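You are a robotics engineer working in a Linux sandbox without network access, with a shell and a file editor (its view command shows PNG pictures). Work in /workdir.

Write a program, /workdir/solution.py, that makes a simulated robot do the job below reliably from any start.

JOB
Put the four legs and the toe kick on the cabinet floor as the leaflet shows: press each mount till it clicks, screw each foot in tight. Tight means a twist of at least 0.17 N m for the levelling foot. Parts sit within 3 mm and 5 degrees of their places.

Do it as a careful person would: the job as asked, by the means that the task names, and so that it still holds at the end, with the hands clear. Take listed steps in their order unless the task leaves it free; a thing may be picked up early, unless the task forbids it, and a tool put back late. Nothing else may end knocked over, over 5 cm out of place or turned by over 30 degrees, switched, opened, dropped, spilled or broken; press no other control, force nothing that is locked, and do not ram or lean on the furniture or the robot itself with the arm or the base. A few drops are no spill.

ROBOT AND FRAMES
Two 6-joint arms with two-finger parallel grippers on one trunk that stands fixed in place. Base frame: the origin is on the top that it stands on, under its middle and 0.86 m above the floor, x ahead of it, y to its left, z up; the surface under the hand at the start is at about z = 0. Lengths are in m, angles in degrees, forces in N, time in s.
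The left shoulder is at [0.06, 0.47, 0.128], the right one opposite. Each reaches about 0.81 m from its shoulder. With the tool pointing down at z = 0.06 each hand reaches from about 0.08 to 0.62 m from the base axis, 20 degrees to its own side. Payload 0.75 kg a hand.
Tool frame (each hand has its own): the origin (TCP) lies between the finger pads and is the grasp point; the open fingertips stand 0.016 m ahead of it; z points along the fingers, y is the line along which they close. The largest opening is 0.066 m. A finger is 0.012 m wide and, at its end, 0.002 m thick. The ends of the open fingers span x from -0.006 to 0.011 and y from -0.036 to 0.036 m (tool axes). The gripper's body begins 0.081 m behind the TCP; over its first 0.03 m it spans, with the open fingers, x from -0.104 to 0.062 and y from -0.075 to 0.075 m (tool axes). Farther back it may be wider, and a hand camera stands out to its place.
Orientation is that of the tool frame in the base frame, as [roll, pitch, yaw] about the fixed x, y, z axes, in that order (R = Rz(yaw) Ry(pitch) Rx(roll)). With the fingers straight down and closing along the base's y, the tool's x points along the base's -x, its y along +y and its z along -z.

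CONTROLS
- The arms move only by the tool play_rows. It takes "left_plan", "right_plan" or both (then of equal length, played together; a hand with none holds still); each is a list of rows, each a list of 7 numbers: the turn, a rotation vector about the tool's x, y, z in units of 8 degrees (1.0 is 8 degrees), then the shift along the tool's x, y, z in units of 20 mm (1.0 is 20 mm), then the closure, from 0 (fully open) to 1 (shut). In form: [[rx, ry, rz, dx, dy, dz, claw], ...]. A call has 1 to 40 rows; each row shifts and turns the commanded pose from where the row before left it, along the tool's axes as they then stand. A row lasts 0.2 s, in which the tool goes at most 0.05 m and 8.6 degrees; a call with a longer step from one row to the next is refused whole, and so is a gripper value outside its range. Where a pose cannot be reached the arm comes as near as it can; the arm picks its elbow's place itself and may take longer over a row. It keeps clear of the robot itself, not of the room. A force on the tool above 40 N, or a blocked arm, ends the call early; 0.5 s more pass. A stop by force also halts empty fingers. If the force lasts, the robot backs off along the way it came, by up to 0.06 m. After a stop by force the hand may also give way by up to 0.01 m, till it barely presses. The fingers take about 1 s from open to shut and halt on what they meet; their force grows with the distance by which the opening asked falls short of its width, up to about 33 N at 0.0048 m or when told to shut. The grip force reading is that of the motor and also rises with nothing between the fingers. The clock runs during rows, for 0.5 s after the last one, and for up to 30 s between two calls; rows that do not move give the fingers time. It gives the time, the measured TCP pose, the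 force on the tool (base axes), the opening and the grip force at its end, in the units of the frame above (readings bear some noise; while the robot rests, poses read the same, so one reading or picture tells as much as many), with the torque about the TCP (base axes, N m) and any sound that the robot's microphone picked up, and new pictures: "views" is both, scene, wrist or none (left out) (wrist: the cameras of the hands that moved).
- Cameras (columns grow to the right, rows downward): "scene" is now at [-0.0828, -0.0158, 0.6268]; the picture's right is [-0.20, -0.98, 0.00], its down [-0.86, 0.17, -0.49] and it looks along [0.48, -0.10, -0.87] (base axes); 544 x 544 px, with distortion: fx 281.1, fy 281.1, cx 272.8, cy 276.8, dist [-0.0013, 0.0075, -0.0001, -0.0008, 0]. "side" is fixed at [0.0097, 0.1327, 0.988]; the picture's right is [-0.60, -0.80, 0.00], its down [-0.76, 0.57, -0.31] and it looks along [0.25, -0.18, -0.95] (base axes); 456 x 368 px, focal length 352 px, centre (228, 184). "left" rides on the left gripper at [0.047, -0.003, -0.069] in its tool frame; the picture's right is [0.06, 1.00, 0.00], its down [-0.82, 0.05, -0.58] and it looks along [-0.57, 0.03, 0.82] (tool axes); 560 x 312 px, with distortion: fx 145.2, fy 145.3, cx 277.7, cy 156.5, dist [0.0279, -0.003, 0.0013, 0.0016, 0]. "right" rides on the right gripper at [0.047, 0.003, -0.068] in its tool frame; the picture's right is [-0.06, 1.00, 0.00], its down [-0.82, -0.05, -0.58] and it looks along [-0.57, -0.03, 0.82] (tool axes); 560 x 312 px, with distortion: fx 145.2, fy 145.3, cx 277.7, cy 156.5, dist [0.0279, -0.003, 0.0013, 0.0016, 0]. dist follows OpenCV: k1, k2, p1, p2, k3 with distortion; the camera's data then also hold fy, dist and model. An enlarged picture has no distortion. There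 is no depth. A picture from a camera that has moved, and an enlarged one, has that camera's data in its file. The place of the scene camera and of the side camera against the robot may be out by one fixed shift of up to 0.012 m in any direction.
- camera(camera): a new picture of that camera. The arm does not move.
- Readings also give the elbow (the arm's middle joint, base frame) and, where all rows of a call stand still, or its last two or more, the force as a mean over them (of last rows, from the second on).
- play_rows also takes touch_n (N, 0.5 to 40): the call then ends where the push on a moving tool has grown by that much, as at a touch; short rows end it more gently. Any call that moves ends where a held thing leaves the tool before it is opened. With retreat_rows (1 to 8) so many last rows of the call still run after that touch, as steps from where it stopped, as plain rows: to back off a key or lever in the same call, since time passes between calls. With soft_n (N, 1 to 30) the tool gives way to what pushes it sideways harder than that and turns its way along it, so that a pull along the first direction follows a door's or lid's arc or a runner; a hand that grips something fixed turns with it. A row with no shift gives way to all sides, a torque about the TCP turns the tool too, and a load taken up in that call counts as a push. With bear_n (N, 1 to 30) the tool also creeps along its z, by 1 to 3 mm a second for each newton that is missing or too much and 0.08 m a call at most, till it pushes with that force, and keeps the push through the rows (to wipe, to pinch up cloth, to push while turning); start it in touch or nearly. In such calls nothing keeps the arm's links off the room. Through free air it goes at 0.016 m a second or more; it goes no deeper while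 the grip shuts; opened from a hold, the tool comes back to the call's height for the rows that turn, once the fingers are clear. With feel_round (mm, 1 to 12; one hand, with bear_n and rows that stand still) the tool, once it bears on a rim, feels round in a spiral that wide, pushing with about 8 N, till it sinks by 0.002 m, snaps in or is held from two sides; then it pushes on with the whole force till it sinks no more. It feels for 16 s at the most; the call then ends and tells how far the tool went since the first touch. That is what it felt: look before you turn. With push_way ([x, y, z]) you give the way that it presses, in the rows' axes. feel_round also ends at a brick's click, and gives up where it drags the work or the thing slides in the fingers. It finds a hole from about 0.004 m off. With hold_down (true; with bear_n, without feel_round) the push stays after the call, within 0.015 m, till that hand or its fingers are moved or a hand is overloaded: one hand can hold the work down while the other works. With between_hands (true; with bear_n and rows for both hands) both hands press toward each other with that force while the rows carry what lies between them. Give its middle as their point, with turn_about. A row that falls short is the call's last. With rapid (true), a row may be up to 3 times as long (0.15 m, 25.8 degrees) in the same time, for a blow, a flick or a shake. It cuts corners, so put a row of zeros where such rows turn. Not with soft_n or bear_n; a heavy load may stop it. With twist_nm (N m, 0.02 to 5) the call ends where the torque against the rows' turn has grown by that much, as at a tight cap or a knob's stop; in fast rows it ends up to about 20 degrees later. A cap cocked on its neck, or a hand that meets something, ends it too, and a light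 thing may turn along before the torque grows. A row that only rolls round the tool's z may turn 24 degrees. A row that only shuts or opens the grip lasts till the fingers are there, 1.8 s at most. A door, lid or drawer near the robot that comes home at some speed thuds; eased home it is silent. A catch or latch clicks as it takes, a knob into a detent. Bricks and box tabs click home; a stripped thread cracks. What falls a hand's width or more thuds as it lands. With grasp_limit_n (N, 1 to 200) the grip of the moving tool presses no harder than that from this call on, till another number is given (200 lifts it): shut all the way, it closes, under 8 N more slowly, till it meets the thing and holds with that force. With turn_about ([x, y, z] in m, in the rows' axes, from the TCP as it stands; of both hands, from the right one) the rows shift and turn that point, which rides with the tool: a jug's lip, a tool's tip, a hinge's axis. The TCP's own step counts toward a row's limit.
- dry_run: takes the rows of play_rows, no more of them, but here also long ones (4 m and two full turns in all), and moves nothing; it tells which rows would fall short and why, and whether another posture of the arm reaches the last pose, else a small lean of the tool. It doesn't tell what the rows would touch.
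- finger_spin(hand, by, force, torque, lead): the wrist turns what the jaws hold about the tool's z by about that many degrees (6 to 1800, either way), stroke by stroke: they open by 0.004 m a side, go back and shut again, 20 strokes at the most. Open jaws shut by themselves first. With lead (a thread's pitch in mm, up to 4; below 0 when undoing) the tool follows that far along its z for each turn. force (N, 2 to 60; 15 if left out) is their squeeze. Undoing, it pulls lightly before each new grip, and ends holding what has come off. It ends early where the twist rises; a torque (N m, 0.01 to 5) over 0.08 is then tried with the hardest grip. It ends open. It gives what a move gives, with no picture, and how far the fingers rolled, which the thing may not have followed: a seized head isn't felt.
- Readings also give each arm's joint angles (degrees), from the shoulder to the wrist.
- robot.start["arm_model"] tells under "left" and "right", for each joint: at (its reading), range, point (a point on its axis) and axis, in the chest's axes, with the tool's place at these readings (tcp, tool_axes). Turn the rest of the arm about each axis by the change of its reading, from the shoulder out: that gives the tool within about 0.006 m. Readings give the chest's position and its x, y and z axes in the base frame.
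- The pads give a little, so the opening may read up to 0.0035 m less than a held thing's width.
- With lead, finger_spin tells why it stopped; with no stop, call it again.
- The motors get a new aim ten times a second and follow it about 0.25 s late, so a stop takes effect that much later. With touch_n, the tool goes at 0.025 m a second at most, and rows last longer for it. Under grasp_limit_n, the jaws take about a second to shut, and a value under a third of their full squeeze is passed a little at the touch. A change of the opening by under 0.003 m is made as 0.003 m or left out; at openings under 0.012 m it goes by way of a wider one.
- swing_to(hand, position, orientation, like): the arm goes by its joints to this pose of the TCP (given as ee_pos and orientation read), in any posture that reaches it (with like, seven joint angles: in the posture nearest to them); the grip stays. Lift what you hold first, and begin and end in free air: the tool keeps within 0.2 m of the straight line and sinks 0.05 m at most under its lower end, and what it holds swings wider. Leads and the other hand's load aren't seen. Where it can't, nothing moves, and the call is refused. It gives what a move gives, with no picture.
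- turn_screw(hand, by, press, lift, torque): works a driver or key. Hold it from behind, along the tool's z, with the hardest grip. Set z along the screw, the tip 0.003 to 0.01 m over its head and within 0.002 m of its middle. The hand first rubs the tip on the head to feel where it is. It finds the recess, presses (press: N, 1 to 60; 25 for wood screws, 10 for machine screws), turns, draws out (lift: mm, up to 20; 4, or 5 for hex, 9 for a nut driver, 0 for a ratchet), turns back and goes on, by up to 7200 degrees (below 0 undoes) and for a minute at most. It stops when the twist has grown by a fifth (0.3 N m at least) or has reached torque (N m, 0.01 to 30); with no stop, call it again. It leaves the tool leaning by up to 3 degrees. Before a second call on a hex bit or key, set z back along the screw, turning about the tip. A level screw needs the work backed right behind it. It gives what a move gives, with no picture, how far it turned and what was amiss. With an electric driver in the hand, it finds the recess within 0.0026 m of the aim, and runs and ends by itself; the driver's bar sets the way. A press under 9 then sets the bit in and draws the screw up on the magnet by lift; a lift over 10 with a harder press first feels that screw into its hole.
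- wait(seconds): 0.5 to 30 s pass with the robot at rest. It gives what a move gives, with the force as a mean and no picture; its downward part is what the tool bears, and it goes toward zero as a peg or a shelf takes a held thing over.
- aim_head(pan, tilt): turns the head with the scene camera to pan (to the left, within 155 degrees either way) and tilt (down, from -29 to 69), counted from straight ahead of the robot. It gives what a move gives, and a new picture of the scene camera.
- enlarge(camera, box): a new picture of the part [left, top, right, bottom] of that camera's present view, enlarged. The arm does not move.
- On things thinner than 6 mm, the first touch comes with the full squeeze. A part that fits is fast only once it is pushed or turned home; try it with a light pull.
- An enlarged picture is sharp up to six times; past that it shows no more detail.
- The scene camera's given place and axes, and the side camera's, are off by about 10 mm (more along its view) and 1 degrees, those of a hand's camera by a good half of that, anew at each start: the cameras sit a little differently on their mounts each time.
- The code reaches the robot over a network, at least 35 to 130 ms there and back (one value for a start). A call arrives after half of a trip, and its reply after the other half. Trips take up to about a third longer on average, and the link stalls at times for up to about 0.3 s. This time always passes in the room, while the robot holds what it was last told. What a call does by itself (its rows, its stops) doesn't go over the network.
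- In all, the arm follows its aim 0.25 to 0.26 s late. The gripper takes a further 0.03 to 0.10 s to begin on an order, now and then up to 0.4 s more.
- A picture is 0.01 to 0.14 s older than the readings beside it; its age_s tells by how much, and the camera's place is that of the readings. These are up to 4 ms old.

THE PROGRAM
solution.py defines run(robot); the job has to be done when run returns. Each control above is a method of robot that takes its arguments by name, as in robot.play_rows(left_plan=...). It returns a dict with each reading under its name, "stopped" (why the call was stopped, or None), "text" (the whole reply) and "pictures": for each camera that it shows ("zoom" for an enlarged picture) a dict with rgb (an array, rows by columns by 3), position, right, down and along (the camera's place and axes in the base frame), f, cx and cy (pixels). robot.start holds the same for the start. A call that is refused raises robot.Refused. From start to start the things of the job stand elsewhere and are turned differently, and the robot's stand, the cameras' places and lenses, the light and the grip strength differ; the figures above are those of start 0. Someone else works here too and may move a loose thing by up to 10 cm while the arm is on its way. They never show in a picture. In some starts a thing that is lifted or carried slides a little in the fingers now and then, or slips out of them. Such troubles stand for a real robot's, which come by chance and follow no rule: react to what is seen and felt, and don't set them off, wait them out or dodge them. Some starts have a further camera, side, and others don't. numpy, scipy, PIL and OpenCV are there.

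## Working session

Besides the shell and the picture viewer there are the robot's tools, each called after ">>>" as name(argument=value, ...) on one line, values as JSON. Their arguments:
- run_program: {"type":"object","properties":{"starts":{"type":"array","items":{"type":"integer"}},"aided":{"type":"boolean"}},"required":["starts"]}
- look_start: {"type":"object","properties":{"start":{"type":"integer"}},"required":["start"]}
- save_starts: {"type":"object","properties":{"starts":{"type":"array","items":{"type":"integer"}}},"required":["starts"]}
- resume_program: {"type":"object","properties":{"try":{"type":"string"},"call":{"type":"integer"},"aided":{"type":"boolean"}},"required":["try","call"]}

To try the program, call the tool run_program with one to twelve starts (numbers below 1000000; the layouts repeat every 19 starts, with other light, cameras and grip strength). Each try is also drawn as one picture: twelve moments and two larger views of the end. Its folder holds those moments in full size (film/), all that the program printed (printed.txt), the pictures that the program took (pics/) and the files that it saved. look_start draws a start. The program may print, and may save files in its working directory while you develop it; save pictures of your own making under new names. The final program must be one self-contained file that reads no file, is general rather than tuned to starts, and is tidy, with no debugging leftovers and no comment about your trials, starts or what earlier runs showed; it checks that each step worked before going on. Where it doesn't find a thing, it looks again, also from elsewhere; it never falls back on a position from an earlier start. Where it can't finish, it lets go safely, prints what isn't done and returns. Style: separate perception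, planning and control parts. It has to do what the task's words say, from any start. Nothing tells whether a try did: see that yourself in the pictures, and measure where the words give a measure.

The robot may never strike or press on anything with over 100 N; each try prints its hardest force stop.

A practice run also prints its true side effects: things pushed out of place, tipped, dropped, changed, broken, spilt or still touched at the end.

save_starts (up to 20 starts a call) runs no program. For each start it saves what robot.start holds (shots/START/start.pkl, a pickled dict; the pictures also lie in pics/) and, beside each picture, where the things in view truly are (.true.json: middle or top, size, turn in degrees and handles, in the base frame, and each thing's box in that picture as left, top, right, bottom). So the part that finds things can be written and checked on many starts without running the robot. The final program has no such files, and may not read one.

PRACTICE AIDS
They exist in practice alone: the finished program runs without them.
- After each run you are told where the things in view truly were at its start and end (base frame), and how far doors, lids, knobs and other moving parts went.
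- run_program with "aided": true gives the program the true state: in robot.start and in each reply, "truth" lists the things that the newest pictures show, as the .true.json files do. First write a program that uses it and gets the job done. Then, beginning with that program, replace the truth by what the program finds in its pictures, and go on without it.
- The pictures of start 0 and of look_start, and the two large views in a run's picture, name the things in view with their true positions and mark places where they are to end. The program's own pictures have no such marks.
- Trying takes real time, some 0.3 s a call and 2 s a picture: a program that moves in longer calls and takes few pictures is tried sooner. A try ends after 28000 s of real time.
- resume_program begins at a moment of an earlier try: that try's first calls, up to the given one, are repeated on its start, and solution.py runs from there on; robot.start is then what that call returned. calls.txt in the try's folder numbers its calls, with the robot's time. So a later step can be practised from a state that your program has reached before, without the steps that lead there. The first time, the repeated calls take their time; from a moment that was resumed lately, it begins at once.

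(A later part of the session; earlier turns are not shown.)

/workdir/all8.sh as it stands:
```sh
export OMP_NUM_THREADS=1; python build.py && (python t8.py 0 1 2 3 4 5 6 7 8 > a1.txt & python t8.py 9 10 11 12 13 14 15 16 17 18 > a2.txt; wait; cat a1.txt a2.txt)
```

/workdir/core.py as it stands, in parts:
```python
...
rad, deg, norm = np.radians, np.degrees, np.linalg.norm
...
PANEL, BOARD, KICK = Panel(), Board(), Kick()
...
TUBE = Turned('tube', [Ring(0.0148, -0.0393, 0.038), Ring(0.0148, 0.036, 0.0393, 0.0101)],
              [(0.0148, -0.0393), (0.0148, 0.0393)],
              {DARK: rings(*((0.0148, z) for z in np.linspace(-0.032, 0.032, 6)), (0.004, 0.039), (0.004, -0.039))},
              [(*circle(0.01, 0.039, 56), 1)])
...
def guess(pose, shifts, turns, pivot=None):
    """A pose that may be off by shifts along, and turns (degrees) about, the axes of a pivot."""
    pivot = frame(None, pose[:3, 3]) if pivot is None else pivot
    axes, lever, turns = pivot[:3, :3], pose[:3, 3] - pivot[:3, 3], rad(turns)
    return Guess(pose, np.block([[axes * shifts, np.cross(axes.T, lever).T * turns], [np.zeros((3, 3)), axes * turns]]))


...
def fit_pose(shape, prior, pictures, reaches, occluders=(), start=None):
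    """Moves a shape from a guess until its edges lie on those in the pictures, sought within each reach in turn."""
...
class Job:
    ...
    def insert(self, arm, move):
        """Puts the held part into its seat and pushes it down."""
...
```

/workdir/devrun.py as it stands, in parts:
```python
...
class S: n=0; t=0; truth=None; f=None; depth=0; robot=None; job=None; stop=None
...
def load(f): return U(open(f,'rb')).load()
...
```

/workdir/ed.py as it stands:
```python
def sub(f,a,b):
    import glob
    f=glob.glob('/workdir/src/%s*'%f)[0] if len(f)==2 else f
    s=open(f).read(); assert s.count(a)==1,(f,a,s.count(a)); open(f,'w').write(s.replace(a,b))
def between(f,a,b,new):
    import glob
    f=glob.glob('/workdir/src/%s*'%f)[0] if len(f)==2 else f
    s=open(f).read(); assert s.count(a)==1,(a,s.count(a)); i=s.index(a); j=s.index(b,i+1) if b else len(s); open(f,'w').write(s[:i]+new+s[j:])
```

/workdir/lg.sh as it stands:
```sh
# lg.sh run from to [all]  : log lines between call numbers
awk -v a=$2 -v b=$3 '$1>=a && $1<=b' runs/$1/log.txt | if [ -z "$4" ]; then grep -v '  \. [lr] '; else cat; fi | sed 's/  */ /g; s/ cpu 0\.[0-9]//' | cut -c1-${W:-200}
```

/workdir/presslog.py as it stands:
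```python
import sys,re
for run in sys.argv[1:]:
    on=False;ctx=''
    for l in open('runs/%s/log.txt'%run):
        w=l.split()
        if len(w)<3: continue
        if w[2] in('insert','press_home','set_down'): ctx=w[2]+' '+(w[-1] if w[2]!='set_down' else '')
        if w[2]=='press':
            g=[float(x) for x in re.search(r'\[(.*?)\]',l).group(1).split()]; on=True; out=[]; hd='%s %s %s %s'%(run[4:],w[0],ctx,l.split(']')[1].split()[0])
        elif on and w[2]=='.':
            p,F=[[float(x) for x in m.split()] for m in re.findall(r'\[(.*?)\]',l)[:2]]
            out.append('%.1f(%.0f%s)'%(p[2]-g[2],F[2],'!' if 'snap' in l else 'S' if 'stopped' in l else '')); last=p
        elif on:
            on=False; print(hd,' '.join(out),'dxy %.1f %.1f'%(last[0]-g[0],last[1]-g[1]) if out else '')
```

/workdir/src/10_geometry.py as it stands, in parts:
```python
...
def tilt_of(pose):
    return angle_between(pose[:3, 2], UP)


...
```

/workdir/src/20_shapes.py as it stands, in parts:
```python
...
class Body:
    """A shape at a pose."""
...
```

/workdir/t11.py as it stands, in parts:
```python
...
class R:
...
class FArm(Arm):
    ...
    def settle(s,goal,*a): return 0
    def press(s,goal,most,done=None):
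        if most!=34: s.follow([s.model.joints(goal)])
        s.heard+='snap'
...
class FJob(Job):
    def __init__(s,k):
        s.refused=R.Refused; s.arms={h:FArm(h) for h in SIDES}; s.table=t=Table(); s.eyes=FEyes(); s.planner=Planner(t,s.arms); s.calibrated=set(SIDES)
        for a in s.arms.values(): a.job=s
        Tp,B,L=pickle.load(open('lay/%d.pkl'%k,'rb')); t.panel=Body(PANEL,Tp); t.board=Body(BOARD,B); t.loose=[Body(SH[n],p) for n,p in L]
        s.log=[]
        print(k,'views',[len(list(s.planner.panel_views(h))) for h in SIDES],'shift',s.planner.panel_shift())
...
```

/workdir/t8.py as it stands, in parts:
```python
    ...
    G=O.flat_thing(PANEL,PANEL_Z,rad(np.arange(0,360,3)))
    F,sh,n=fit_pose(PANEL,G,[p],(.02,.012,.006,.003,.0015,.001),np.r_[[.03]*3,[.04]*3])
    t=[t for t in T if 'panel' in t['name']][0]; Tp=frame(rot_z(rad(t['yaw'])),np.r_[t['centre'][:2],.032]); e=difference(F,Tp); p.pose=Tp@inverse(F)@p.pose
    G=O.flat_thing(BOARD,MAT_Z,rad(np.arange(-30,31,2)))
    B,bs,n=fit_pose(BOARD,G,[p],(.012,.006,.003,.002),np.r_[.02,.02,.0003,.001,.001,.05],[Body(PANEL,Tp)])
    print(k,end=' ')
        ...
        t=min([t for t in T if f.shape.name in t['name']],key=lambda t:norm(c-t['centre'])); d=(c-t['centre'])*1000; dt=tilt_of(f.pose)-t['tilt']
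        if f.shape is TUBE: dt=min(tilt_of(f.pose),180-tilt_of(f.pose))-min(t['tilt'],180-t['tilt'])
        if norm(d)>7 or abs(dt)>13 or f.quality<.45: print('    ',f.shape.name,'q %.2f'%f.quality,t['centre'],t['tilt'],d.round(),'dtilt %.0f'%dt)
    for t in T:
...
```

```bash
cd /workdir; export OMP_NUM_THREADS=1; python - <<'E'
from ed import *
sub('t8.py',"fit_pose(PANEL,G,[p],(.02,.012,.006,.003,.0015,.001),np.r_[[.03]*3,[.04]*3])","fit_pose(PANEL,guess(G,.03,2.3),[p],(.02,.012,.006,.003,.0015,.001))")
sub('t8.py',"fit_pose(BOARD,G,[p],(.012,.006,.003,.002),np.r_[.02,.02,.0003,.001,.001,.05],[Body(PANEL,Tp)])","fit_pose(BOARD,guess(G,[.02,.02,3e-4],[.06,.06,3]),[p],(.012,.006,.003,.002),[Body(PANEL,Tp)])")
sub('t8.py',"        if f.shape is TUBE: dt=min(tilt_of(f.pose),180-tilt_of(f.pose))-min(t['tilt'],180-t['tilt'])\n","")
sub('t11.py',"s.refused=R.Refused;","s.failures=Trouble,R.Refused; s.fumbles=0;")
sub('t11.py',"""    def press(s,goal,most,done=None):
        if most!=34:""","""    def press(s,goal,most,*a):
        if most!=30:""")
E
cp -r lay lay_old; time sh all8.sh
```

```text
0 t 14.2 13 minq 0.57 panel share 0.97
1 t 10.7 13 minq 0.59 panel share 0.74
2 t 15.1 13 minq 0.53 panel share 0.97
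3 t 16.8 13 minq 0.45 panel share 0.97
     foot q 0.45 [0.519, -0.195, 0.021] 65 [-6.  3.  9.] dtilt -3
4 t 12.3 13 minq 0.42 panel share 0.96
     foot q 0.42 [0.465, 0.33, 0.017] 49 [-0.  1.  1.] dtilt -1
5 t 13.3 13 minq 0.62 panel share 0.96
6 t 17.0 13 minq 0.38 panel share 0.97
     foot q 0.38 [0.506, -0.282, 0.017] 50 [-15.   5.  13.] dtilt 2
7 t 9.3 13 minq 0.62 panel share 0.92
8 t 11.2 13 minq 0.42 panel share 0.96
     foot q 0.42 [0.488, -0.203, 0.031] 4 [ 2. -0.  1.] dtilt 7
9 t 14.1 13 minq 0.48 panel share 0.97
     tube q 0.48 [0.584, 0.24, 0.042] 41 [ 2.  2. -2.] dtilt 100
10 t 16.9 13 minq 0.47 panel share 0.95
11 t 11.9 13 minq 0.49 panel share 0.97
12 t 10.8 13 minq 0.53 panel share 0.97
     foot q 0.53 [0.512, -0.252, 0.022] 67 [-7.  1.  7.] dtilt -3
13 t 19.6 13 minq 0.31 panel share 0.97
     foot q 0.35 [0.419, 0.207, 0.032] 0 [ 0. -0. -1.] dtilt 9
     tube q 0.31 [0.119, -0.254, 0.015] 90 [-3.  7. 14.] dtilt -22
14 t 12.3 13 minq 0.54 panel share 0.97
15 t 14.6 13 minq 0.46 panel share 0.97
16 t 13.4 13 minq 0.46 panel share 0.97
     mount q 0.57 [0.22, 0.36, 0.024] 38 [-3. -5.  6.] dtilt -7
17 t 9.7 13 minq 0.56 panel share 0.96
18 t 9.0 13 minq 0.53 panel share 0.97
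real	2m14.706s
user	4m11.790s
sys	0m2.172s
```

```bash
cd /workdir; export OMP_NUM_THREADS=1; (python t11.py 0 13 & python t11.py 9 1; wait) 2>&1 | cut -c1-600; free -m
```

```text
9 views [7, 7] shift [0.14 0.14 0.  ]
   m:l0.9/0°(1.8s) >3/0° m:r1.0/0°(1.3s) >1/0° t:r7.3/40°(2.4s) DOWN0° t:r5.5/20°(1.8s) DOWN0° f:Noneinf/0°(1.9s) f:Noneinf/0°(2.3s) f:Noneinf/0°(2.0s) f:Noneinf/0°(2.5s) f:Noneinf/0°(2.0s) f:Noneinf/0°(2.1s) f:Noneinf/0°(1.9s) f:Noneinf/0°(1.7s) f:Noneinf/0°(2.0s)
   cpu 58 move 102 ['Trouble: no grasp of the foot was found.', 'Trouble: no grasp of the foot was found.'] ['tube: 4 not fitted', 'toe kick: 1 not fitted', 'foot: 4 not fitted']
0 views [7, 7] shift None
   m:r1.1/0°(2.0s) >2/0° m:r1.3/27°(1.4s) >0/0° m:l1.9/10°(2.5s) >3/10° m:l2.3/33°(1.2s) >1/20° t:r0.4/0°(0.4s) >0/0° t:r0.3/0°(0.3s) >2/0° t:l0.7/0°(0.5s) >3/0° t:l0.4/0°(0.1s) >1/0° toe k:r1.4/10°(0.0s) >0/10° f:r0.7/1°(1.1s) >2/0° Sr330 f:r0.8/0°(1.0s) >3/0° Sl330 f:l1.1/0°(1.0s) >1/0° Sl330 f:l6.2/1°(7.8s) DOWN0° f:r0.7/0°(0.5s) >0/0° Sr330
   cpu 58 move 376 [] 
1 views [7, 7] shift [0.05 0.01 0.  ]
   m:l1.0/2°(1.6s) >3/0° m:r1.2/6°(1.0s) >1/0° SHIFT m:l1.1/1°(1.4s) >2/0° m:r1.3/1°(0.7s) >0/0° t:r0.5/1°(0.5s) >0/0° t:r0.4/1°(0.3s) >1/0° t:l0.5/1°(0.2s) >2/0° t:l0.3/1°(0.1s) >3/0° toe k:r2.4/19°(0.1s) >0/20° f:r0.7/1°(1.4s) >0/0° Sr330 f:l0.7/2°(0.8s) >2/0° Sl330 f:l1.0/2°(0.9s) >3/0° Sl330 f:r2.6/2°(1.3s) >1/0° Sr330
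   cpu 28 move 382 [] 
13 views [7, 7] shift None
   m:r1.1/0°(2.5s) >2/0° m:r1.0/17°(1.3s) >0/10° m:l1.3/2°(1.3s) >3/0° m:l1.9/22°(1.0s) >1/20° t:l0.5/0°(0.3s) >3/0° t:l0.2/0°(0.1s) >1/0° t:r0.6/0°(0.5s) >2/0° t:r2.3/40°(0.9s) >0/30° toe k:l5.7/10°(2.5s) DOWN0° toe k:l3.1/10°(0.3s) >0/10° f:l0.7/1°(1.1s) >1/0° Sl330 f:l0.6/8°(0.8s) >3/0° Sl330 f:r0.8/4°(0.9s) >2/0° Sr330 f:r1.2/5°(0.4s) >0/0° Sr330
   cpu 41 move 386 [] 
               total        used        free      shared  buff/cache   available
Mem:            3984         326        3396          13         488        3657
Swap:              0           0           0
```

```bash
cd /workdir; cat > solution.py <<'E'
import sys; sys.path.insert(0,'/workdir')
import devrun
def run(robot): devrun.run(robot,lambda j,s: devrun.S.t>1500)
E
```

```text
(no output)
```

>>> run_program(starts=[0,11,13,1,2,7], aided=true)

```text
start 0: the program ran to its end; ended at 1268 s after 1050 calls; force stops 0; side effects: none; picture: runs/029_start0/film.png
truly, at the start (base frame, m): cabinet floor panel middle [0.291, -0.09, 0.023], turned -90.0 degrees; leg tube middle [0.36, 0.101, 0.054], turned 120.0 degrees; leg tube middle [0.28, -0.284, 0.054], turned -117.0 degrees; leg tube middle [0.258, 0.117, 0.054], turned -136.0 degrees; leg tube middle [0.341, -0.283, 0.054], turned -33.0 degrees; toe kick middle [0.463, -0.09, 0.054], turned -90.0 degrees; leg mount middle [0.15, 0.121, 0.027], turned -136.0 degrees; levelling foot middle [0.419, 0.107, 0.032], turned -90.0 degrees; leg mount middle [0.203, -0.287, 0.035], turned -90.0 degrees; levelling foot middle [0.419, -0.287, 0.032], turned -90.0 degrees; leg mount middle [0.277, 0.193, 0.036], turned -88.0 degrees; levelling foot middle [0.409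, 0.187, 0.03], turned 35.0 degrees; leg mount middle [0.205, -0.364, 0.034], turned 117.0 degrees; levelling foot middle [0.473, -0.348, 0.032], turned -90.0 degrees; plinth legs kit board middle [0.335, -0.09, 0.018], turned -90.0 degrees; plinth legs leaflet middle [0.623, -0.094, 0.133], turned -92.0 degrees
truly, at the end (base frame, m): cabinet floor panel middle [0.291, -0.091, 0.023], turned -90.0 degrees; leg tube middle [0.337, 0.008, 0.078], turned -170.0 degrees; leg tube middle [0.211, -0.191, 0.078], turned -7.0 degrees; leg tube middle [0.212, 0.009, 0.078], turned -163.0 degrees; leg tube middle [0.336, -0.192, 0.078], turned -34.0 degrees; toe kick middle [0.351, -0.093, 0.072], turned -90.0 degrees; leg mount middle [0.337, 0.008, 0.041], turned -55.0 degrees; levelling foot middle [0.212, 0.009, 0.114], turned -148.0 degrees; leg mount middle [0.211, -0.191, 0.041], turned -104.0 degrees; levelling foot middle [0.336, -0.192, 0.114], turned -88.0 degrees; leg mount middle [0.212, 0.009, 0.041], turned -141.0 degrees; levelling foot middle [0.337, 0.008, 0.114], turned 97.0 degrees; leg mount middle [0.336, -0.192, 0.041], turned 102.0 degrees; levelling foot middle [0.211, -0.191, 0.114], turned 33.0 degrees; bored cabinet door middle [0.325, 0.5, 0.01], turned -90.0 degrees; cup hinge middle [0.567, 0.358, 0.022], turned -92.0 degrees
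Trouble: the toe kick would not go in.
mount: done
tube: done
toe kick: done
foot: done

start 11: the program ran to its end; ended at 1344 s after 1019 calls; force stops 0; side effects: none; picture: runs/029_start11/film.png
truly, at the start (base frame, m): cabinet floor panel middle [0.291, 0.06, 0.023], turned -90.0 degrees; leg tube middle [0.297, 0.234, 0.054], turned -9.0 degrees; leg tube middle [0.364, -0.138, 0.054], turned -1.0 degrees; leg tube middle [0.342, 0.32, 0.054], turned -77.0 degrees; leg tube middle [0.402, -0.204, 0.054], turned -52.0 degrees; toe kick middle [0.462, 0.06, 0.054], turned -90.0 degrees; leg mount middle [0.171, 0.257, 0.034], turned -13.0 degrees; levelling foot middle [0.419, 0.257, 0.032], turned -90.0 degrees; leg mount middle [0.203, -0.137, 0.035], turned -90.0 degrees; levelling foot middle [0.419, -0.137, 0.032], turned -90.0 degrees; leg mount middle [0.257, 0.318, 0.035], turned -90.0 degrees; levelling foot middle [0.473, 0.318, 0.032], turned -90.0 degrees; leg mount middle [0.191, -0.257, 0.024], turned -153.0 degrees; levelling foot middle [0.473, -0.198, 0.032], turned -90.0 degrees; plinth legs kit board middle [0.335, 0.06, 0.018], turned -90.0 degrees; plinth legs leaflet middle [0.621, 0.054, 0.133], turned -90.0 degrees
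truly, at the end (base frame, m): cabinet floor panel middle [0.293, 0.06, 0.023], turned -90.0 degrees; leg tube middle [0.339, 0.16, 0.078], turned -173.0 degrees; leg tube middle [0.337, -0.04, 0.078], turned 58.0 degrees; leg tube middle [0.213, 0.16, 0.078], turned 7.0 degrees; leg tube middle [0.212, -0.04, 0.078], turned -127.0 degrees; toe kick middle [0.353, 0.06, 0.072], turned -90.0 degrees; leg mount middle [0.213, 0.16, 0.041], turned -42.0 degrees; levelling foot middle [0.339, 0.16, 0.114], turned 90.0 degrees; leg mount middle [0.212, -0.04, 0.041], turned -108.0 degrees; levelling foot middle [0.337, -0.04, 0.114], turned 45.0 degrees; leg mount middle [0.338, 0.16, 0.041], turned -136.0 degrees; levelling foot middle [0.213, 0.16, 0.114], turned -1.0 degrees; leg mount middle [0.337, -0.04, 0.041], turned -65.0 degrees; levelling foot middle [0.212, -0.04, 0.114], turned -155.0 degrees; bored cabinet door middle [0.325, 0.65, 0.01], turned -90.0 degrees; cup hinge middle [0.57, 0.435, 0.022], turned -94.0 degrees
mount: done
tube: done
toe kick: done
foot: done

start 13: the program ran to its end; ended at 457 s after 326 calls; force stops 0; side effects: none; picture: runs/029_start13/film.png
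truly, at the start (base frame, m): cabinet floor panel middle [0.291, 0.01, 0.023], turned -90.0 degrees; leg tube middle [0.361, 0.198, 0.054], turned -88.0 degrees; leg tube middle [0.357, -0.193, 0.054], turned -73.0 degrees; leg tube middle [0.4, 0.273, 0.054], turned -108.0 degrees; leg tube middle [0.119, -0.254, 0.015], turned 95.0 degrees; toe kick middle [0.459, 0.019, 0.054], turned 89.0 degrees; leg mount middle [0.184, 0.327, 0.025], turned 138.0 degrees; levelling foot middle [0.419, 0.207, 0.032], turned -90.0 degrees; leg mount middle [0.236, -0.208, 0.035], turned 58.0 degrees; levelling foot middle [0.419, -0.187, 0.032], turned -90.0 degrees; leg mount middle [0.284, 0.292, 0.036], turned 99.0 degrees; levelling foot middle [0.494, 0.213, 0.03], turned -75.0 degrees; leg mount middle [0.362, -0.261, 0.034], turned -79.0 degrees; levelling foot middle [0.441, -0.271, 0.031], turned 19.0 degrees; plinth legs kit board middle [0.335, 0.01, 0.018], turned -90.0 degrees; plinth legs leaflet middle [0.635, 0.01, 0.133], turned -90.0 degrees
truly, at the end (base frame, m): cabinet floor panel middle [0.291, 0.01, 0.023], turned -90.0 degrees; leg tube middle [0.361, 0.198, 0.054], turned -88.0 degrees; leg tube middle [0.357, -0.193, 0.054], turned -73.0 degrees; leg tube middle [0.4, 0.273, 0.054], turned -108.0 degrees; leg tube middle [0.119, -0.254, 0.015], turned 95.0 degrees; toe kick middle [0.459, 0.019, 0.054], turned 89.0 degrees; leg mount middle [0.183, 0.329, 0.024], turned 137.0 degrees; levelling foot middle [0.419, 0.207, 0.032], turned -90.0 degrees; leg mount middle [0.211, -0.09, 0.041], turned 75.0 degrees; levelling foot middle [0.419, -0.187, 0.032], turned -90.0 degrees; leg mount middle [0.211, 0.11, 0.041], turned 68.0 degrees; levelling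 foot middle [0.494, 0.213, 0.03], turned -75.0 degrees; leg mount middle [0.336, -0.09, 0.041], turned -81.0 degrees; levelling foot middle [0.444, -0.271, 0.031], turned 20.0 degrees; bored cabinet door middle [0.325, 0.6, 0.01], turned -90.0 degrees; cup hinge middle [0.567, 0.458, 0.022], turned -92.0 degrees
Trouble: the hand met something on its way.
Trouble: the hand met something on its way.
Trouble: the hand met something on its way.
Trouble: the hand met something on its way.
Trouble: the hand met something on its way.
Trouble: the hand met something on its way.
Trouble: the hand met something on its way.
Trouble: the hand met something on its way.
Trouble: the hand met something on its way.
mount: 1 not fitted
tube: 4 not fitted
toe kick: 1 not fitted
foot: 4 not fitted

start 1: the program ran to its end; ended at 568 s after 490 calls; force stops 0; side effects: none; picture: runs/029_start1/film.png
truly, at the start (base frame, m): cabinet floor panel middle [0.238, -0.03, 0.023], turned -180.0 degrees; leg tube middle [0.356, 0.156, 0.054], turned -106.0 degrees; leg tube middle [0.504, -0.267, 0.054], turned -150.0 degrees; leg tube middle [0.351, 0.232, 0.054], turned 145.0 degrees; leg tube middle [0.365, -0.298, 0.054], turned -90.0 degrees; toe kick middle [0.462, -0.04, 0.054], turned -90.0 degrees; leg mount middle [0.181, 0.202, 0.034], turned -2.0 degrees; levelling foot middle [0.419, 0.157, 0.032], turned -90.0 degrees; leg mount middle [0.148, -0.267, 0.02], turned -155.0 degrees; levelling foot middle [0.419, -0.237, 0.032], turned -90.0 degrees; leg mount middle [0.257, 0.218, 0.035], turned -90.0 degrees; levelling foot middle [0.473, 0.218, 0.032], turned -90.0 degrees; leg mount middle [0.257, -0.298, 0.035], turned -90.0 degrees;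 levelling foot middle [0.435, -0.314, 0.031], turned -96.0 degrees; plinth legs kit board middle [0.335, -0.04, 0.018], turned -90.0 degrees; plinth legs leaflet middle [0.635, -0.04, 0.133], turned -90.0 degrees
truly, at the end (base frame, m): cabinet floor panel middle [0.303, -0.078, 0.05], turned -160.0 degrees; leg tube middle [0.358, 0.032, 0.115], turned -92.0 degrees; leg tube middle [0.495, -0.236, 0.054], turned -126.0 degrees; leg tube middle [0.173, -0.037, 0.081], turned 125.0 degrees; leg tube middle [0.215, -0.154, 0.092], turned -33.0 degrees; toe kick middle [0.461, -0.041, 0.053], turned -89.0 degrees; leg mount middle [0.365, 0.032, 0.078], turned 33.0 degrees; levelling foot middle [0.419, 0.157, 0.032], turned -90.0 degrees; leg mount middle [0.407, -0.086, 0.088], turned -148.0 degrees; levelling foot middle [0.419, -0.237, 0.032], turned -90.0 degrees; leg mount middle [0.18, -0.037, 0.045], turned -98.0 degrees; levelling foot middle [0.473, 0.218, 0.032], turned -90.0 degrees; leg mount middle [0.222, -0.155, 0.055], turned -39.0 degrees; levelling foot middle [0.441, -0.314, 0.031], turned -96.0 degrees; bored cabinet door middle [0.325, 0.55, 0.01], turned -90.0 degrees; cup hinge middle [0.567, 0.408, 0.022], turned -92.0 degrees
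Trouble: the right arm did not get where it should.
Trouble: the tube is not in the fingers.
Trouble: the cabinet floor is not where it was.
Trouble: the right arm was stopped.
Trouble: the cabinet floor is not in sight.
Trouble: the cabinet floor is not in sight.
Trouble: the cabinet floor is not in sight.
Trouble: the cabinet floor is not in sight.
Trouble: the cabinet floor is not in sight.
Trouble: the cabinet floor is not in sight.
Trouble: the cabinet floor is not in sight.
The right hand is not clear: the tube is not in the fingers.
mount: done
tube: 2 not fitted
toe kick: 1 not fitted
foot: 4 not fitted

start 2: the program ran to its end; ended at 1263 s after 1005 calls; force stops 0; side effects: none; picture: runs/029_start2/film.png
truly, at the start (base frame, m): cabinet floor panel middle [0.341, -0.04, 0.023], turned -90.0 degrees; leg tube middle [0.386, 0.158, 0.054], turned 119.0 degrees; leg tube middle [0.361, -0.237, 0.054], turned -90.0 degrees; leg tube middle [0.38, 0.222, 0.054], turned -171.0 degrees; leg tube middle [0.443, -0.303, 0.054], turned -66.0 degrees; toe kick middle [0.512, -0.04, 0.054], turned -90.0 degrees; leg mount middle [0.197, 0.159, 0.02], turned 99.0 degrees; levelling foot middle [0.3, 0.187, 0.03], turned -105.0 degrees; leg mount middle [0.221, -0.286, 0.034], turned -142.0 degrees; levelling foot middle [0.469, -0.237, 0.032], turned -90.0 degrees; leg mount middle [0.294, 0.279, 0.024], turned -168.0 degrees; levelling foot middle [0.523, 0.218, 0.032], turned -90.0 degrees; leg mount middle [0.361, -0.307, 0.034], turned -60.0 degrees; levelling foot middle [0.523, -0.298, 0.032], turned -90.0 degrees; plinth legs kit board middle [0.385, -0.04, 0.018], turned -90.0 degrees; plinth legs leaflet middle [0.679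, -0.001, 0.133], turned -91.0 degrees
truly, at the end (base frame, m): cabinet floor panel middle [0.343, -0.04, 0.023], turned -90.0 degrees; leg tube middle [0.388, 0.06, 0.078], turned -170.0 degrees; leg tube middle [0.263, -0.139, 0.078], turned -59.0 degrees; leg tube middle [0.263, 0.06, 0.078], turned 154.0 degrees; leg tube middle [0.388, -0.14, 0.078], turned -136.0 degrees; toe kick middle [0.403, -0.041, 0.072], turned -90.0 degrees; leg mount middle [0.263, 0.061, 0.041], turned 130.0 degrees; levelling foot middle [0.263, 0.06, 0.114], turned -128.0 degrees; leg mount middle [0.263, -0.139, 0.041], turned -153.0 degrees; levelling foot middle [0.263, -0.139, 0.114], turned -65.0 degrees; leg mount middle [0.388, 0.06, 0.041], turned 23.0 degrees; levelling foot middle [0.388, 0.06, 0.114], turned -105.0 degrees; leg mount middle [0.388, -0.14, 0.041], turned -74.0 degrees; levelling foot middle [0.388, -0.14, 0.114], turned -114.0 degrees; bored cabinet door middle [0.375, 0.55, 0.01], turned -90.0 degrees
mount: done
tube: done
toe kick: done
foot: done

start 7: the program ran to its end; ended at 1259 s after 984 calls; force stops 0; side effects: none; picture: runs/029_start7/film.png
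truly, at the start (base frame, m): cabinet floor panel middle [0.345, 0.016, 0.023], turned -92.0 degrees; leg tube middle [0.37, 0.273, 0.054], turned -151.0 degrees; leg tube middle [0.31, -0.166, 0.054], turned 167.0 degrees; leg tube middle [0.427, 0.272, 0.054], turned -92.0 degrees; leg tube middle [0.372, -0.178, 0.054], turned 87.0 degrees; toe kick middle [0.516, 0.011, 0.054], turned -92.0 degrees; leg mount middle [0.263, 0.216, 0.035], turned -92.0 degrees; levelling foot middle [0.444, 0.211, 0.031], turned -75.0 degrees; leg mount middle [0.195, -0.204, 0.02], turned 71.0 degrees; levelling foot middle [0.536, -0.175, 0.03], turned -76.0 degrees; leg mount middle [0.257, 0.292, 0.034], turned -9.0 degrees; levelling foot middle [0.535, 0.268, 0.032], turned -92.0 degrees; leg mount middle [0.302, -0.24, 0.035], turned -92.0 degrees; levelling foot middle [0.477, -0.265, 0.031], turned 7.0 degrees; plinth legs kit board middle [0.388, 0.015, 0.018], turned -92.0 degrees; plinth legs leaflet middle [0.685, 0.01, 0.133], turned -90.0 degrees
truly, at the end (base frame, m): cabinet floor panel middle [0.346, 0.018, 0.023], turned -92.0 degrees; leg tube middle [0.269, 0.121, 0.078], turned 175.0 degrees; leg tube middle [0.387, -0.084, 0.078], turned 3.0 degrees; leg tube middle [0.394, 0.116, 0.078], turned 13.0 degrees; leg tube middle [0.262, -0.079, 0.078], turned -59.0 degrees; toe kick middle [0.406, 0.015, 0.072], turned -92.0 degrees; leg mount middle [0.269, 0.121, 0.041], turned -96.0 degrees; levelling foot middle [0.394, 0.116, 0.114], turned 44.0 degrees; leg mount middle [0.387, -0.084, 0.041], turned 22.0 degrees; levelling foot middle [0.387, -0.084, 0.114], turned 64.0 degrees; leg mount middle [0.394, 0.116, 0.041], turned -17.0 degrees;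 levelling foot middle [0.269, 0.121, 0.114], turned -131.0 degrees; leg mount middle [0.262, -0.079, 0.041], turned -101.0 degrees; levelling foot middle [0.262, -0.079, 0.114], turned -123.0 degrees; bored cabinet door middle [0.375, 0.6, 0.01], turned -90.0 degrees
mount: done
tube: done
toe kick: done
foot: done
```

```bash
cd /workdir; export OMP_NUM_THREADS=1; cat > footlog.py <<'E'
# per foot: rel yaw (foot - tube) history, deg to go = (drop-in rel - rel) with sign
import devrun,glob,sys,numpy as np
from devrun import *
for run in sys.argv[1:]:
  H={}
  for f in sorted(glob.glob('runs/%s/ov/*_foot.pkl'%run)):
    D=load(f); T=D['truth']
    if not T or D['who']!='at_placed': continue
    for t in T:
        if 'foot' in t['name'] and .11<t['centre'][2]<.126 and norm(np.array(t['centre'][:2])-D['pose'][:2,3])<.03:
            y=[u['yaw'] for u in T if 'tube' in u['name'] and norm(np.array(u['centre'][:2])-t['centre'][:2])<.02]
            key=min([k for k in H if norm(np.array(k)-t['centre'][:2])<.04],default=tuple(t['centre'][:2]))
            if y: H.setdefault(key,[]).append((int(f[-13:-9]),(t['yaw']-y[0])%360,t['centre'][2]*1000,D['pose'][2,3]*1000,y[0]))
  for k,h in H.items():
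    r0=h[0][1]; out=[]
    for n,r,z,zs,y in h:
        a=(r-r0+180)%360-180; a+=360*round(((z-114)*120-a)/360); s='%d(%.1f)'%(a,zs-114)
        if not out or out[-1].split('(')[0]!=s.split('(')[0] or 1: out.append(s)
    print(run[4:],h[0][0],'to go:',' '.join(out[1:]))
E
python footlog.py 029_start0 029_start11 029_start2 029_start7
```

```text
start0 593 to go: 1080(9.7) 752(7.0) 423(4.6) 94(1.7) 1(1.2) 0(0.9) 0(0.2)
start0 679 to go: 1080(9.2) 756(6.8) 443(4.4) 117(1.3) 20(0.9) 15(0.5) 14(0.4) 4(0.4) 4(0.3) 1(0.5) 1(0.3) 1(0.1)
start0 812 to go: 1080(8.9) 751(6.9) 422(3.8) 93(1.3) -6(0.7) -10(0.3) -11(0.5) -15(0.7) -15(0.6)
start0 923 to go: 1080(9.2) 753(7.1) 428(4.0) 102(1.4) 20(0.6) 16(0.5) 15(0.6) 2(0.4) 2(0.5) 0(0.3) 0(0.4) -1(0.2) 0(0.4) 0(0.1)
start11 502 to go: 1080(9.4) 753(7.0) 425(4.1) 98(1.5) 20(0.9) 14(0.4) 14(0.7) 11(0.5) 0(0.3) 0(0.3) 3(0.3) 2(0.1) 2(0.4)
start11 634 to go: 1080(9.2) 754(7.0) 429(4.0) 106(1.3) 19(0.7) 15(0.3) 5(0.2) 4(0.4) 1(0.2) 0(0.3) 2(0.2) 0(0.2) 0(0.4)
start11 778 to go: 1080(8.9) 755(6.7) 430(4.0) 103(1.3) 16(0.4) 16(0.2) 1(0.2) 0(0.2) 0(-0.2) 0(-0.1) 0(0.1)
start11 905 to go: 1080(8.6) 757(6.3) 439(3.6) 129(1.3) 21(0.1) 14(-0.1) 11(-0.2) 2(-0.4) 1(-0.1) 1(-0.3) 0(-0.3) 0(-0.2) 0(-0.5)
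start2 506 to go: 1080(8.5) 750(6.2) 421(3.5) 92(0.9) 8(-0.4) 7(-0.3) 7(-0.4)
start2 593 to go: 1080(9.1) 755(6.6) 436(4.1) 109(1.4) 2(0.3) 1(0.4) -7(0.3) -7(0.1) -7(0.1) -14(0.2) -16(0.2) -16(0.2)
start2 732 to go: 1080(9.4) 753(6.7) 427(4.1) 102(1.6) 20(1.1) 18(0.8) 16(0.6) 0(0.5) 1(0.6) -1(0.5) -1(0.6) -1(0.3)
start2 868 to go: 1080(9.8) 754(7.2) 428(4.5) 106(1.8) 20(1.2) 18(0.5) 17(0.9) 6(0.9) 6(0.6) 6(0.5) 0(0.5) 0(0.4) 0(0.4) 0(0.3) 0(0.5)
start7 500 to go: 1080(8.5) 751(5.8) 421(3.2) 93(0.4) 5(-0.5) 2(-0.3) 2(-0.4)
start7 596 to go: 1080(9.2) 750(6.8) 423(4.4) 101(1.4) 6(0.8) 0(0.7) 0(0.5) -1(0.6) -13(0.2) -14(0.3) -14(0.2)
start7 722 to go: 1080(9.0) 752(7.0) 426(3.9) 98(1.3) 12(0.3) 10(0.5) 10(0.1) -1(0.2) 0(0.0) -1(0.2) -1(0.2) -1(0.2)
start7 852 to go: 1080(9.5) 754(6.8) 428(4.5) 103(2.3) 20(0.9) 16(1.2) 16(0.7) 0(1.0) -1(0.6) 0(0.5) 0(0.4) 0(0.6) 0(0.6) 0(0.3)
```

```bash
cd /workdir; grep -n "TROUBLE\|== STEP" runs/029_start1/log.txt | awk '{$1=$1};1' | cut -c1-90 | head -30; grep -n "TROUBLE" runs/029_start13/log.txt | head -2
```

```text
83: 54 92.8 == STEP mount home 0 placed 0
102: 65 113.9 == STEP mount home 0 placed 0
139: 90 138.7 == STEP mount home 1 placed 1
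166: 108 168.1 == STEP mount home 1 placed 1
203: 133 193.0 == STEP mount home 2 placed 2
249: 161 222.3 == STEP mount home 2 placed 2
267: 171 240.3 == STEP mount home 2 placed 2
305: 197 265.5 == STEP mount home 3 placed 3
327: 211 287.4 == STEP mount home 3 placed 3
379: 245 317.1 == STEP tube home 4 placed 4
397: 255 333.8 == STEP tube home 4 placed 4
443: 288 367.2 == STEP tube home 5 placed 5
461: 298 381.4 == STEP tube home 5 placed 5
467: 299 384.1 !! TROUBLE the right arm did not get where it should
468: 299 384.1 !! TROUBLE the right arm did not get where it should
469: 299 384.1 !! TROUBLE the right arm did not get where it should
485: 309 389.2 == STEP tube home 4 placed 5
487: 309 389.2 !! TROUBLE the tube is not in the fingers
504: 318 393.9 == STEP tube home 4 placed 4
524: 330 414.2 == STEP tube home 4 placed 4
569: 362 447.1 == STEP tube home 5 placed 5
587: 372 459.9 == STEP tube home 5 placed 5
636: 408 495.7 == STEP tube home 6 placed 6
659: 421 518.4 == STEP tube home 6 placed 6
666: 423 520.8 !! TROUBLE the cabinet floor is not where it was
667: 423 520.8 !! TROUBLE the cabinet floor is not where it was
668: 423 520.8 !! TROUBLE the cabinet floor is not where it was
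676: 426 527.0 !! TROUBLE the right arm was stopped
680: 436 531.6 !! TROUBLE the cabinet floor is not in sight
683: 445 537.6 !! TROUBLE the cabinet floor is not in sight
267: 171  235.5     !! TROUBLE the hand met something on its way
268: 171  235.5   !! TROUBLE the hand met something on its way
```

```bash
cd /workdir; for k in 0 11 13 1 2 7; do echo $k $(date -r runs/029_start$k/core_used.py +%H:%M) $(date -r runs/029_start$k/log.txt +%H:%M) $(date -r runs/029_start$k/film.png +%H:%M) $(tail -1 runs/029_start$k/log.txt); done; du -sh runs; df -h . | tail -1; ls -l --time-style=+%H:%M runs/029_start0/ck | awk '{print $6,$7}' | tr '\n' ' '
```

```text
0 14:13 14:46 00:00 1050 1267.8 END cpu 93
11 14:13 14:49 00:00 1019 1342.9 END cpu 90
13 14:13 14:23 00:00 326 456.8 END cpu 115
1 14:13 14:29 00:00 490 566.5 END cpu 85
2 14:13 14:45 00:00 1005 1262.8 END cpu 81
7 14:13 14:43 00:00 984 1258.8 END cpu 91
2.9G	runs
/dev/vda        252G  4.5G   77G   6% /
  14:15 0054.pkl 14:15 0064.pkl 14:16 0087.pkl 14:16 0097.pkl 14:17 0124.pkl 14:17 0138.pkl 14:18 0167.pkl 14:18 0177.pkl 14:19 0214.pkl 14:20 0224.pkl 14:21 0254.pkl 14:21 0264.pkl 14:22 0293.pkl 14:22 0304.pkl 14:23 0335.pkl 14:24 0345.pkl 14:25 0387.pkl 14:25 0403.pkl 14:28 0502.pkl 14:30 0559.pkl 14:30 0569.pkl 14:31 0593.pkl 14:33 0644.pkl 14:33 0654.pkl 14:34 0679.pkl 14:38 0772.pkl 14:38 0785.pkl 14:38 0812.pkl 14:41 0883.pkl 14:41 0895.pkl 14:42 0923.pkl 
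```

```bash
cd /workdir; W=210 sh lg.sh 029_start1 288 309 all | sed 's/ tz [-0-9.]*//'
```

```text
 288 367.2 LOC at_placed tube share 0.87/93 at [186.5 -85.8 78.6] tilt 1.0 d [-0.6 0. -0.2] 1.0° TRUE [191. -75. 78.] tilt 1 yaw -54.0 err [ -4.5 -10.8 0.6]
 288 367.2 == STEP tube home 5 placed 5
 288 367.2 pick [tube@[346. 218. 54.]/1° tube@[ 498. -275. 54.]/1° tube@[352. 143. 54.]/1°] [tube1 tube2 tube3] 
 288 367.2 plan pick Move(0.4 right [ 498.2 -274.9 85.6]/1°/-171 52 [tube@[ 498. -275. 54.]/1° tube@[ 0. 0. 32.]/179°])
 289 372.3 . r 19 [ 499.2 -269.8 159.3] 3.0° q6 14 F [-12. -5.1 -4. ] gap 50.9 
 290 372.3 LOC at_loose tube share 0.86/101 at [ 499.8 -277.1 53.8] tilt 0.2 d [ 2.3 -1.8 0.2] 0.2° TRUE [ 504. -267. 54.] tilt 0 yaw -150.0 err [ -4.2 -10.1 -0.2]
 290 372.3 plan pick Move(0.2 right [ 499.9 -277.1 85.8]/0°/-171 52 [tube@[ 500. -277. 54.]/0° tube@[ 0. 0. 32.]/179°])
 291 374.5 . r 5 [ 500.4 -277.7 118.3] 0.4° q6 15 F [11.2 5.7 0.6] gap 50.9 
 292 374.5 LOC at_loose tube share 0.93/113 at [ 499.9 -277.3 53.6] tilt 0.3 d [ 0.1 -0.2 -0.2] 0.3° TRUE [ 504. -267. 54.] tilt 0 yaw -150.0 err [ -4.1 -10.3 -0.4]
 292 374.5 close_in right [ 500. -277.3 85.6]/0°/-171 
 292 374.5 approach [ 500. -277.3 85.6]/0°/-171 [0.0, -0.0, 0.035] 3 0.001 
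 293 375.7 . r 2 [ 499.7 -276.6 111.1] 0.2° q6 14 F [1.7 2. 3.4] gap 50.9 
 294 376.9 . r 3 [ 501.3 -279. 96.4] 0.4° q6 15 F [1.3 0.6 2.4] gap 50.9 
 295 378.2 . r 3 [ 500.5 -277.2 85.5] 0.3° q6 14 F [1.5 0.9 3.3] gap 50.9 
 295 378.2 grip 0 
 296 379.4 . r 1 [ 500.2 -276.8 84.8] 0.5° q6 14 F [1.2 1.1 4.6] gap 28.5 
 296 379.4 withdraw right [0.0, 0.0, 0.06] 
 297 381.4 . r 7 [ 498.8 -277.1 143.7] 0.7° q6 14 F [ 0.5 0.7 -4. ] gap 28.5 
 298 381.4 LOC in_hand tube share 0.89/109 at [ 498.6 -277.3 112.8] tilt 0.4 d [ 0.2 -0.5 1.1] 0.9° TRUE [ 502. -267. 113.] tilt 0 yaw -149.0 err [ -3.4 -10.3 -0.2]
 298 381.4 == STEP tube home 5 placed 5
 298 381.4 deliver right [tube1 tube2 tube3] 
 298 381.4 plan put Move(0.1 right [386.5 -76.7 109.2]/0°/-147 52 tube1)
 298 381.4 insert right Move(0.1 right [386.5 -76.7 109.2]/0°/-147 52 tube1) 
 298 381.4 line_up right tube1 [386.5 -76.7 109.2]/0°/-147 
 299 384.1 . r 19 [ 484.7 -224.2 226.2] 9.0° q6 15 F [6. 4.8 4.1] gap 0.0 stopped in row 6 (right hand): the held thing left the tool; the commanded pose is now the measured one thud
 299 384.1 !! TROUBLE the right arm did not get where it should
 299 384.1 !! TROUBLE the right arm did not get where it should
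 299 384.1 !! TROUBLE the right arm did not get where it should
 299 384.1 back_off 
 299 384.1 take_stock tube 
 300 388.1 . r 17 [ 233.1 -432.6 280.2] 1.0° q6 -1 F [2.8 3.3 3.9] gap 0.0 
 309 389.2 SEAT mount@[379. 47. 40.]/0° share 0.59 colour 0.99 sight 1.00 
 309 389.2 SEAT mount@[384. -77. 41.]/0° share 0.93 colour 0.98 sight 1.00 
 309 389.2 SEAT mount@[179. 38. 40.]/0° share 0.55 colour 0.99 sight 1.00 
 309 389.2 SEAT tube@[184. -86. 79.]/0° share 0.33 colour 0.49 sight 0.80 LACKS
 309 389.2 SEARCH panel [282.8 -36.6 32. ]/179°/-177 TRUE [289. -26. 23.] tilt 0 yaw -178.0 err [ -6.2 -10.6 0. ]
 309 389.2 toe kick@[440. -51. 55.]/0° q 1.00 TRUE [462. -40. 54.] tilt 0 yaw -90.0 err [ -7.9 -10.7 1. ]
 309 389.2 tube@[346. 218. 54.]/1° q 0.81 TRUE [351. 232. 54.] tilt 0 yaw 145.0 err [ -4.7 -14.2 -0.3]
 309 389.2 tube@[352. 143. 54.]/1° q 0.73 TRUE [356. 156. 54.] tilt 0 yaw -106.0 err [ -4.2 -13.2 -0.3]
 309 389.2 foot@[ 436. -324. 30.]/3° q 0.68 TRUE [ 440. -314. 30.] tilt 4 yaw -96.0 err [-4.1 -9.8 0.5]
 309 389.2 foot@[464. 202. 30.]/2° q 0.63 TRUE [473. 218. 32.] tilt 0 yaw -90.0 err [ -9. -15.5 -1.6]
 309 389.2 foot@[413. 143. 30.]/2° q 0.62 TRUE [419. 157. 32.] tilt 0 yaw -90.0 err [ -6.3 -14.2 -1.6]
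 309 389.2 foot@[ 416. -248. 30.]/1° q 0.61 TRUE [ 419. -237. 32.] tilt 0 yaw -90.0 err [ -3.3 -10.5 -1.7]
 309 389.2 == STEP tube home 4 placed 5
 309 389.2 deliver right [tube1 tube2 tube3] 
 309 389.2 !! TROUBLE the tube is not in the fingers
 309 389.2 back_off 
 309 389.2 take_stock tube 
```

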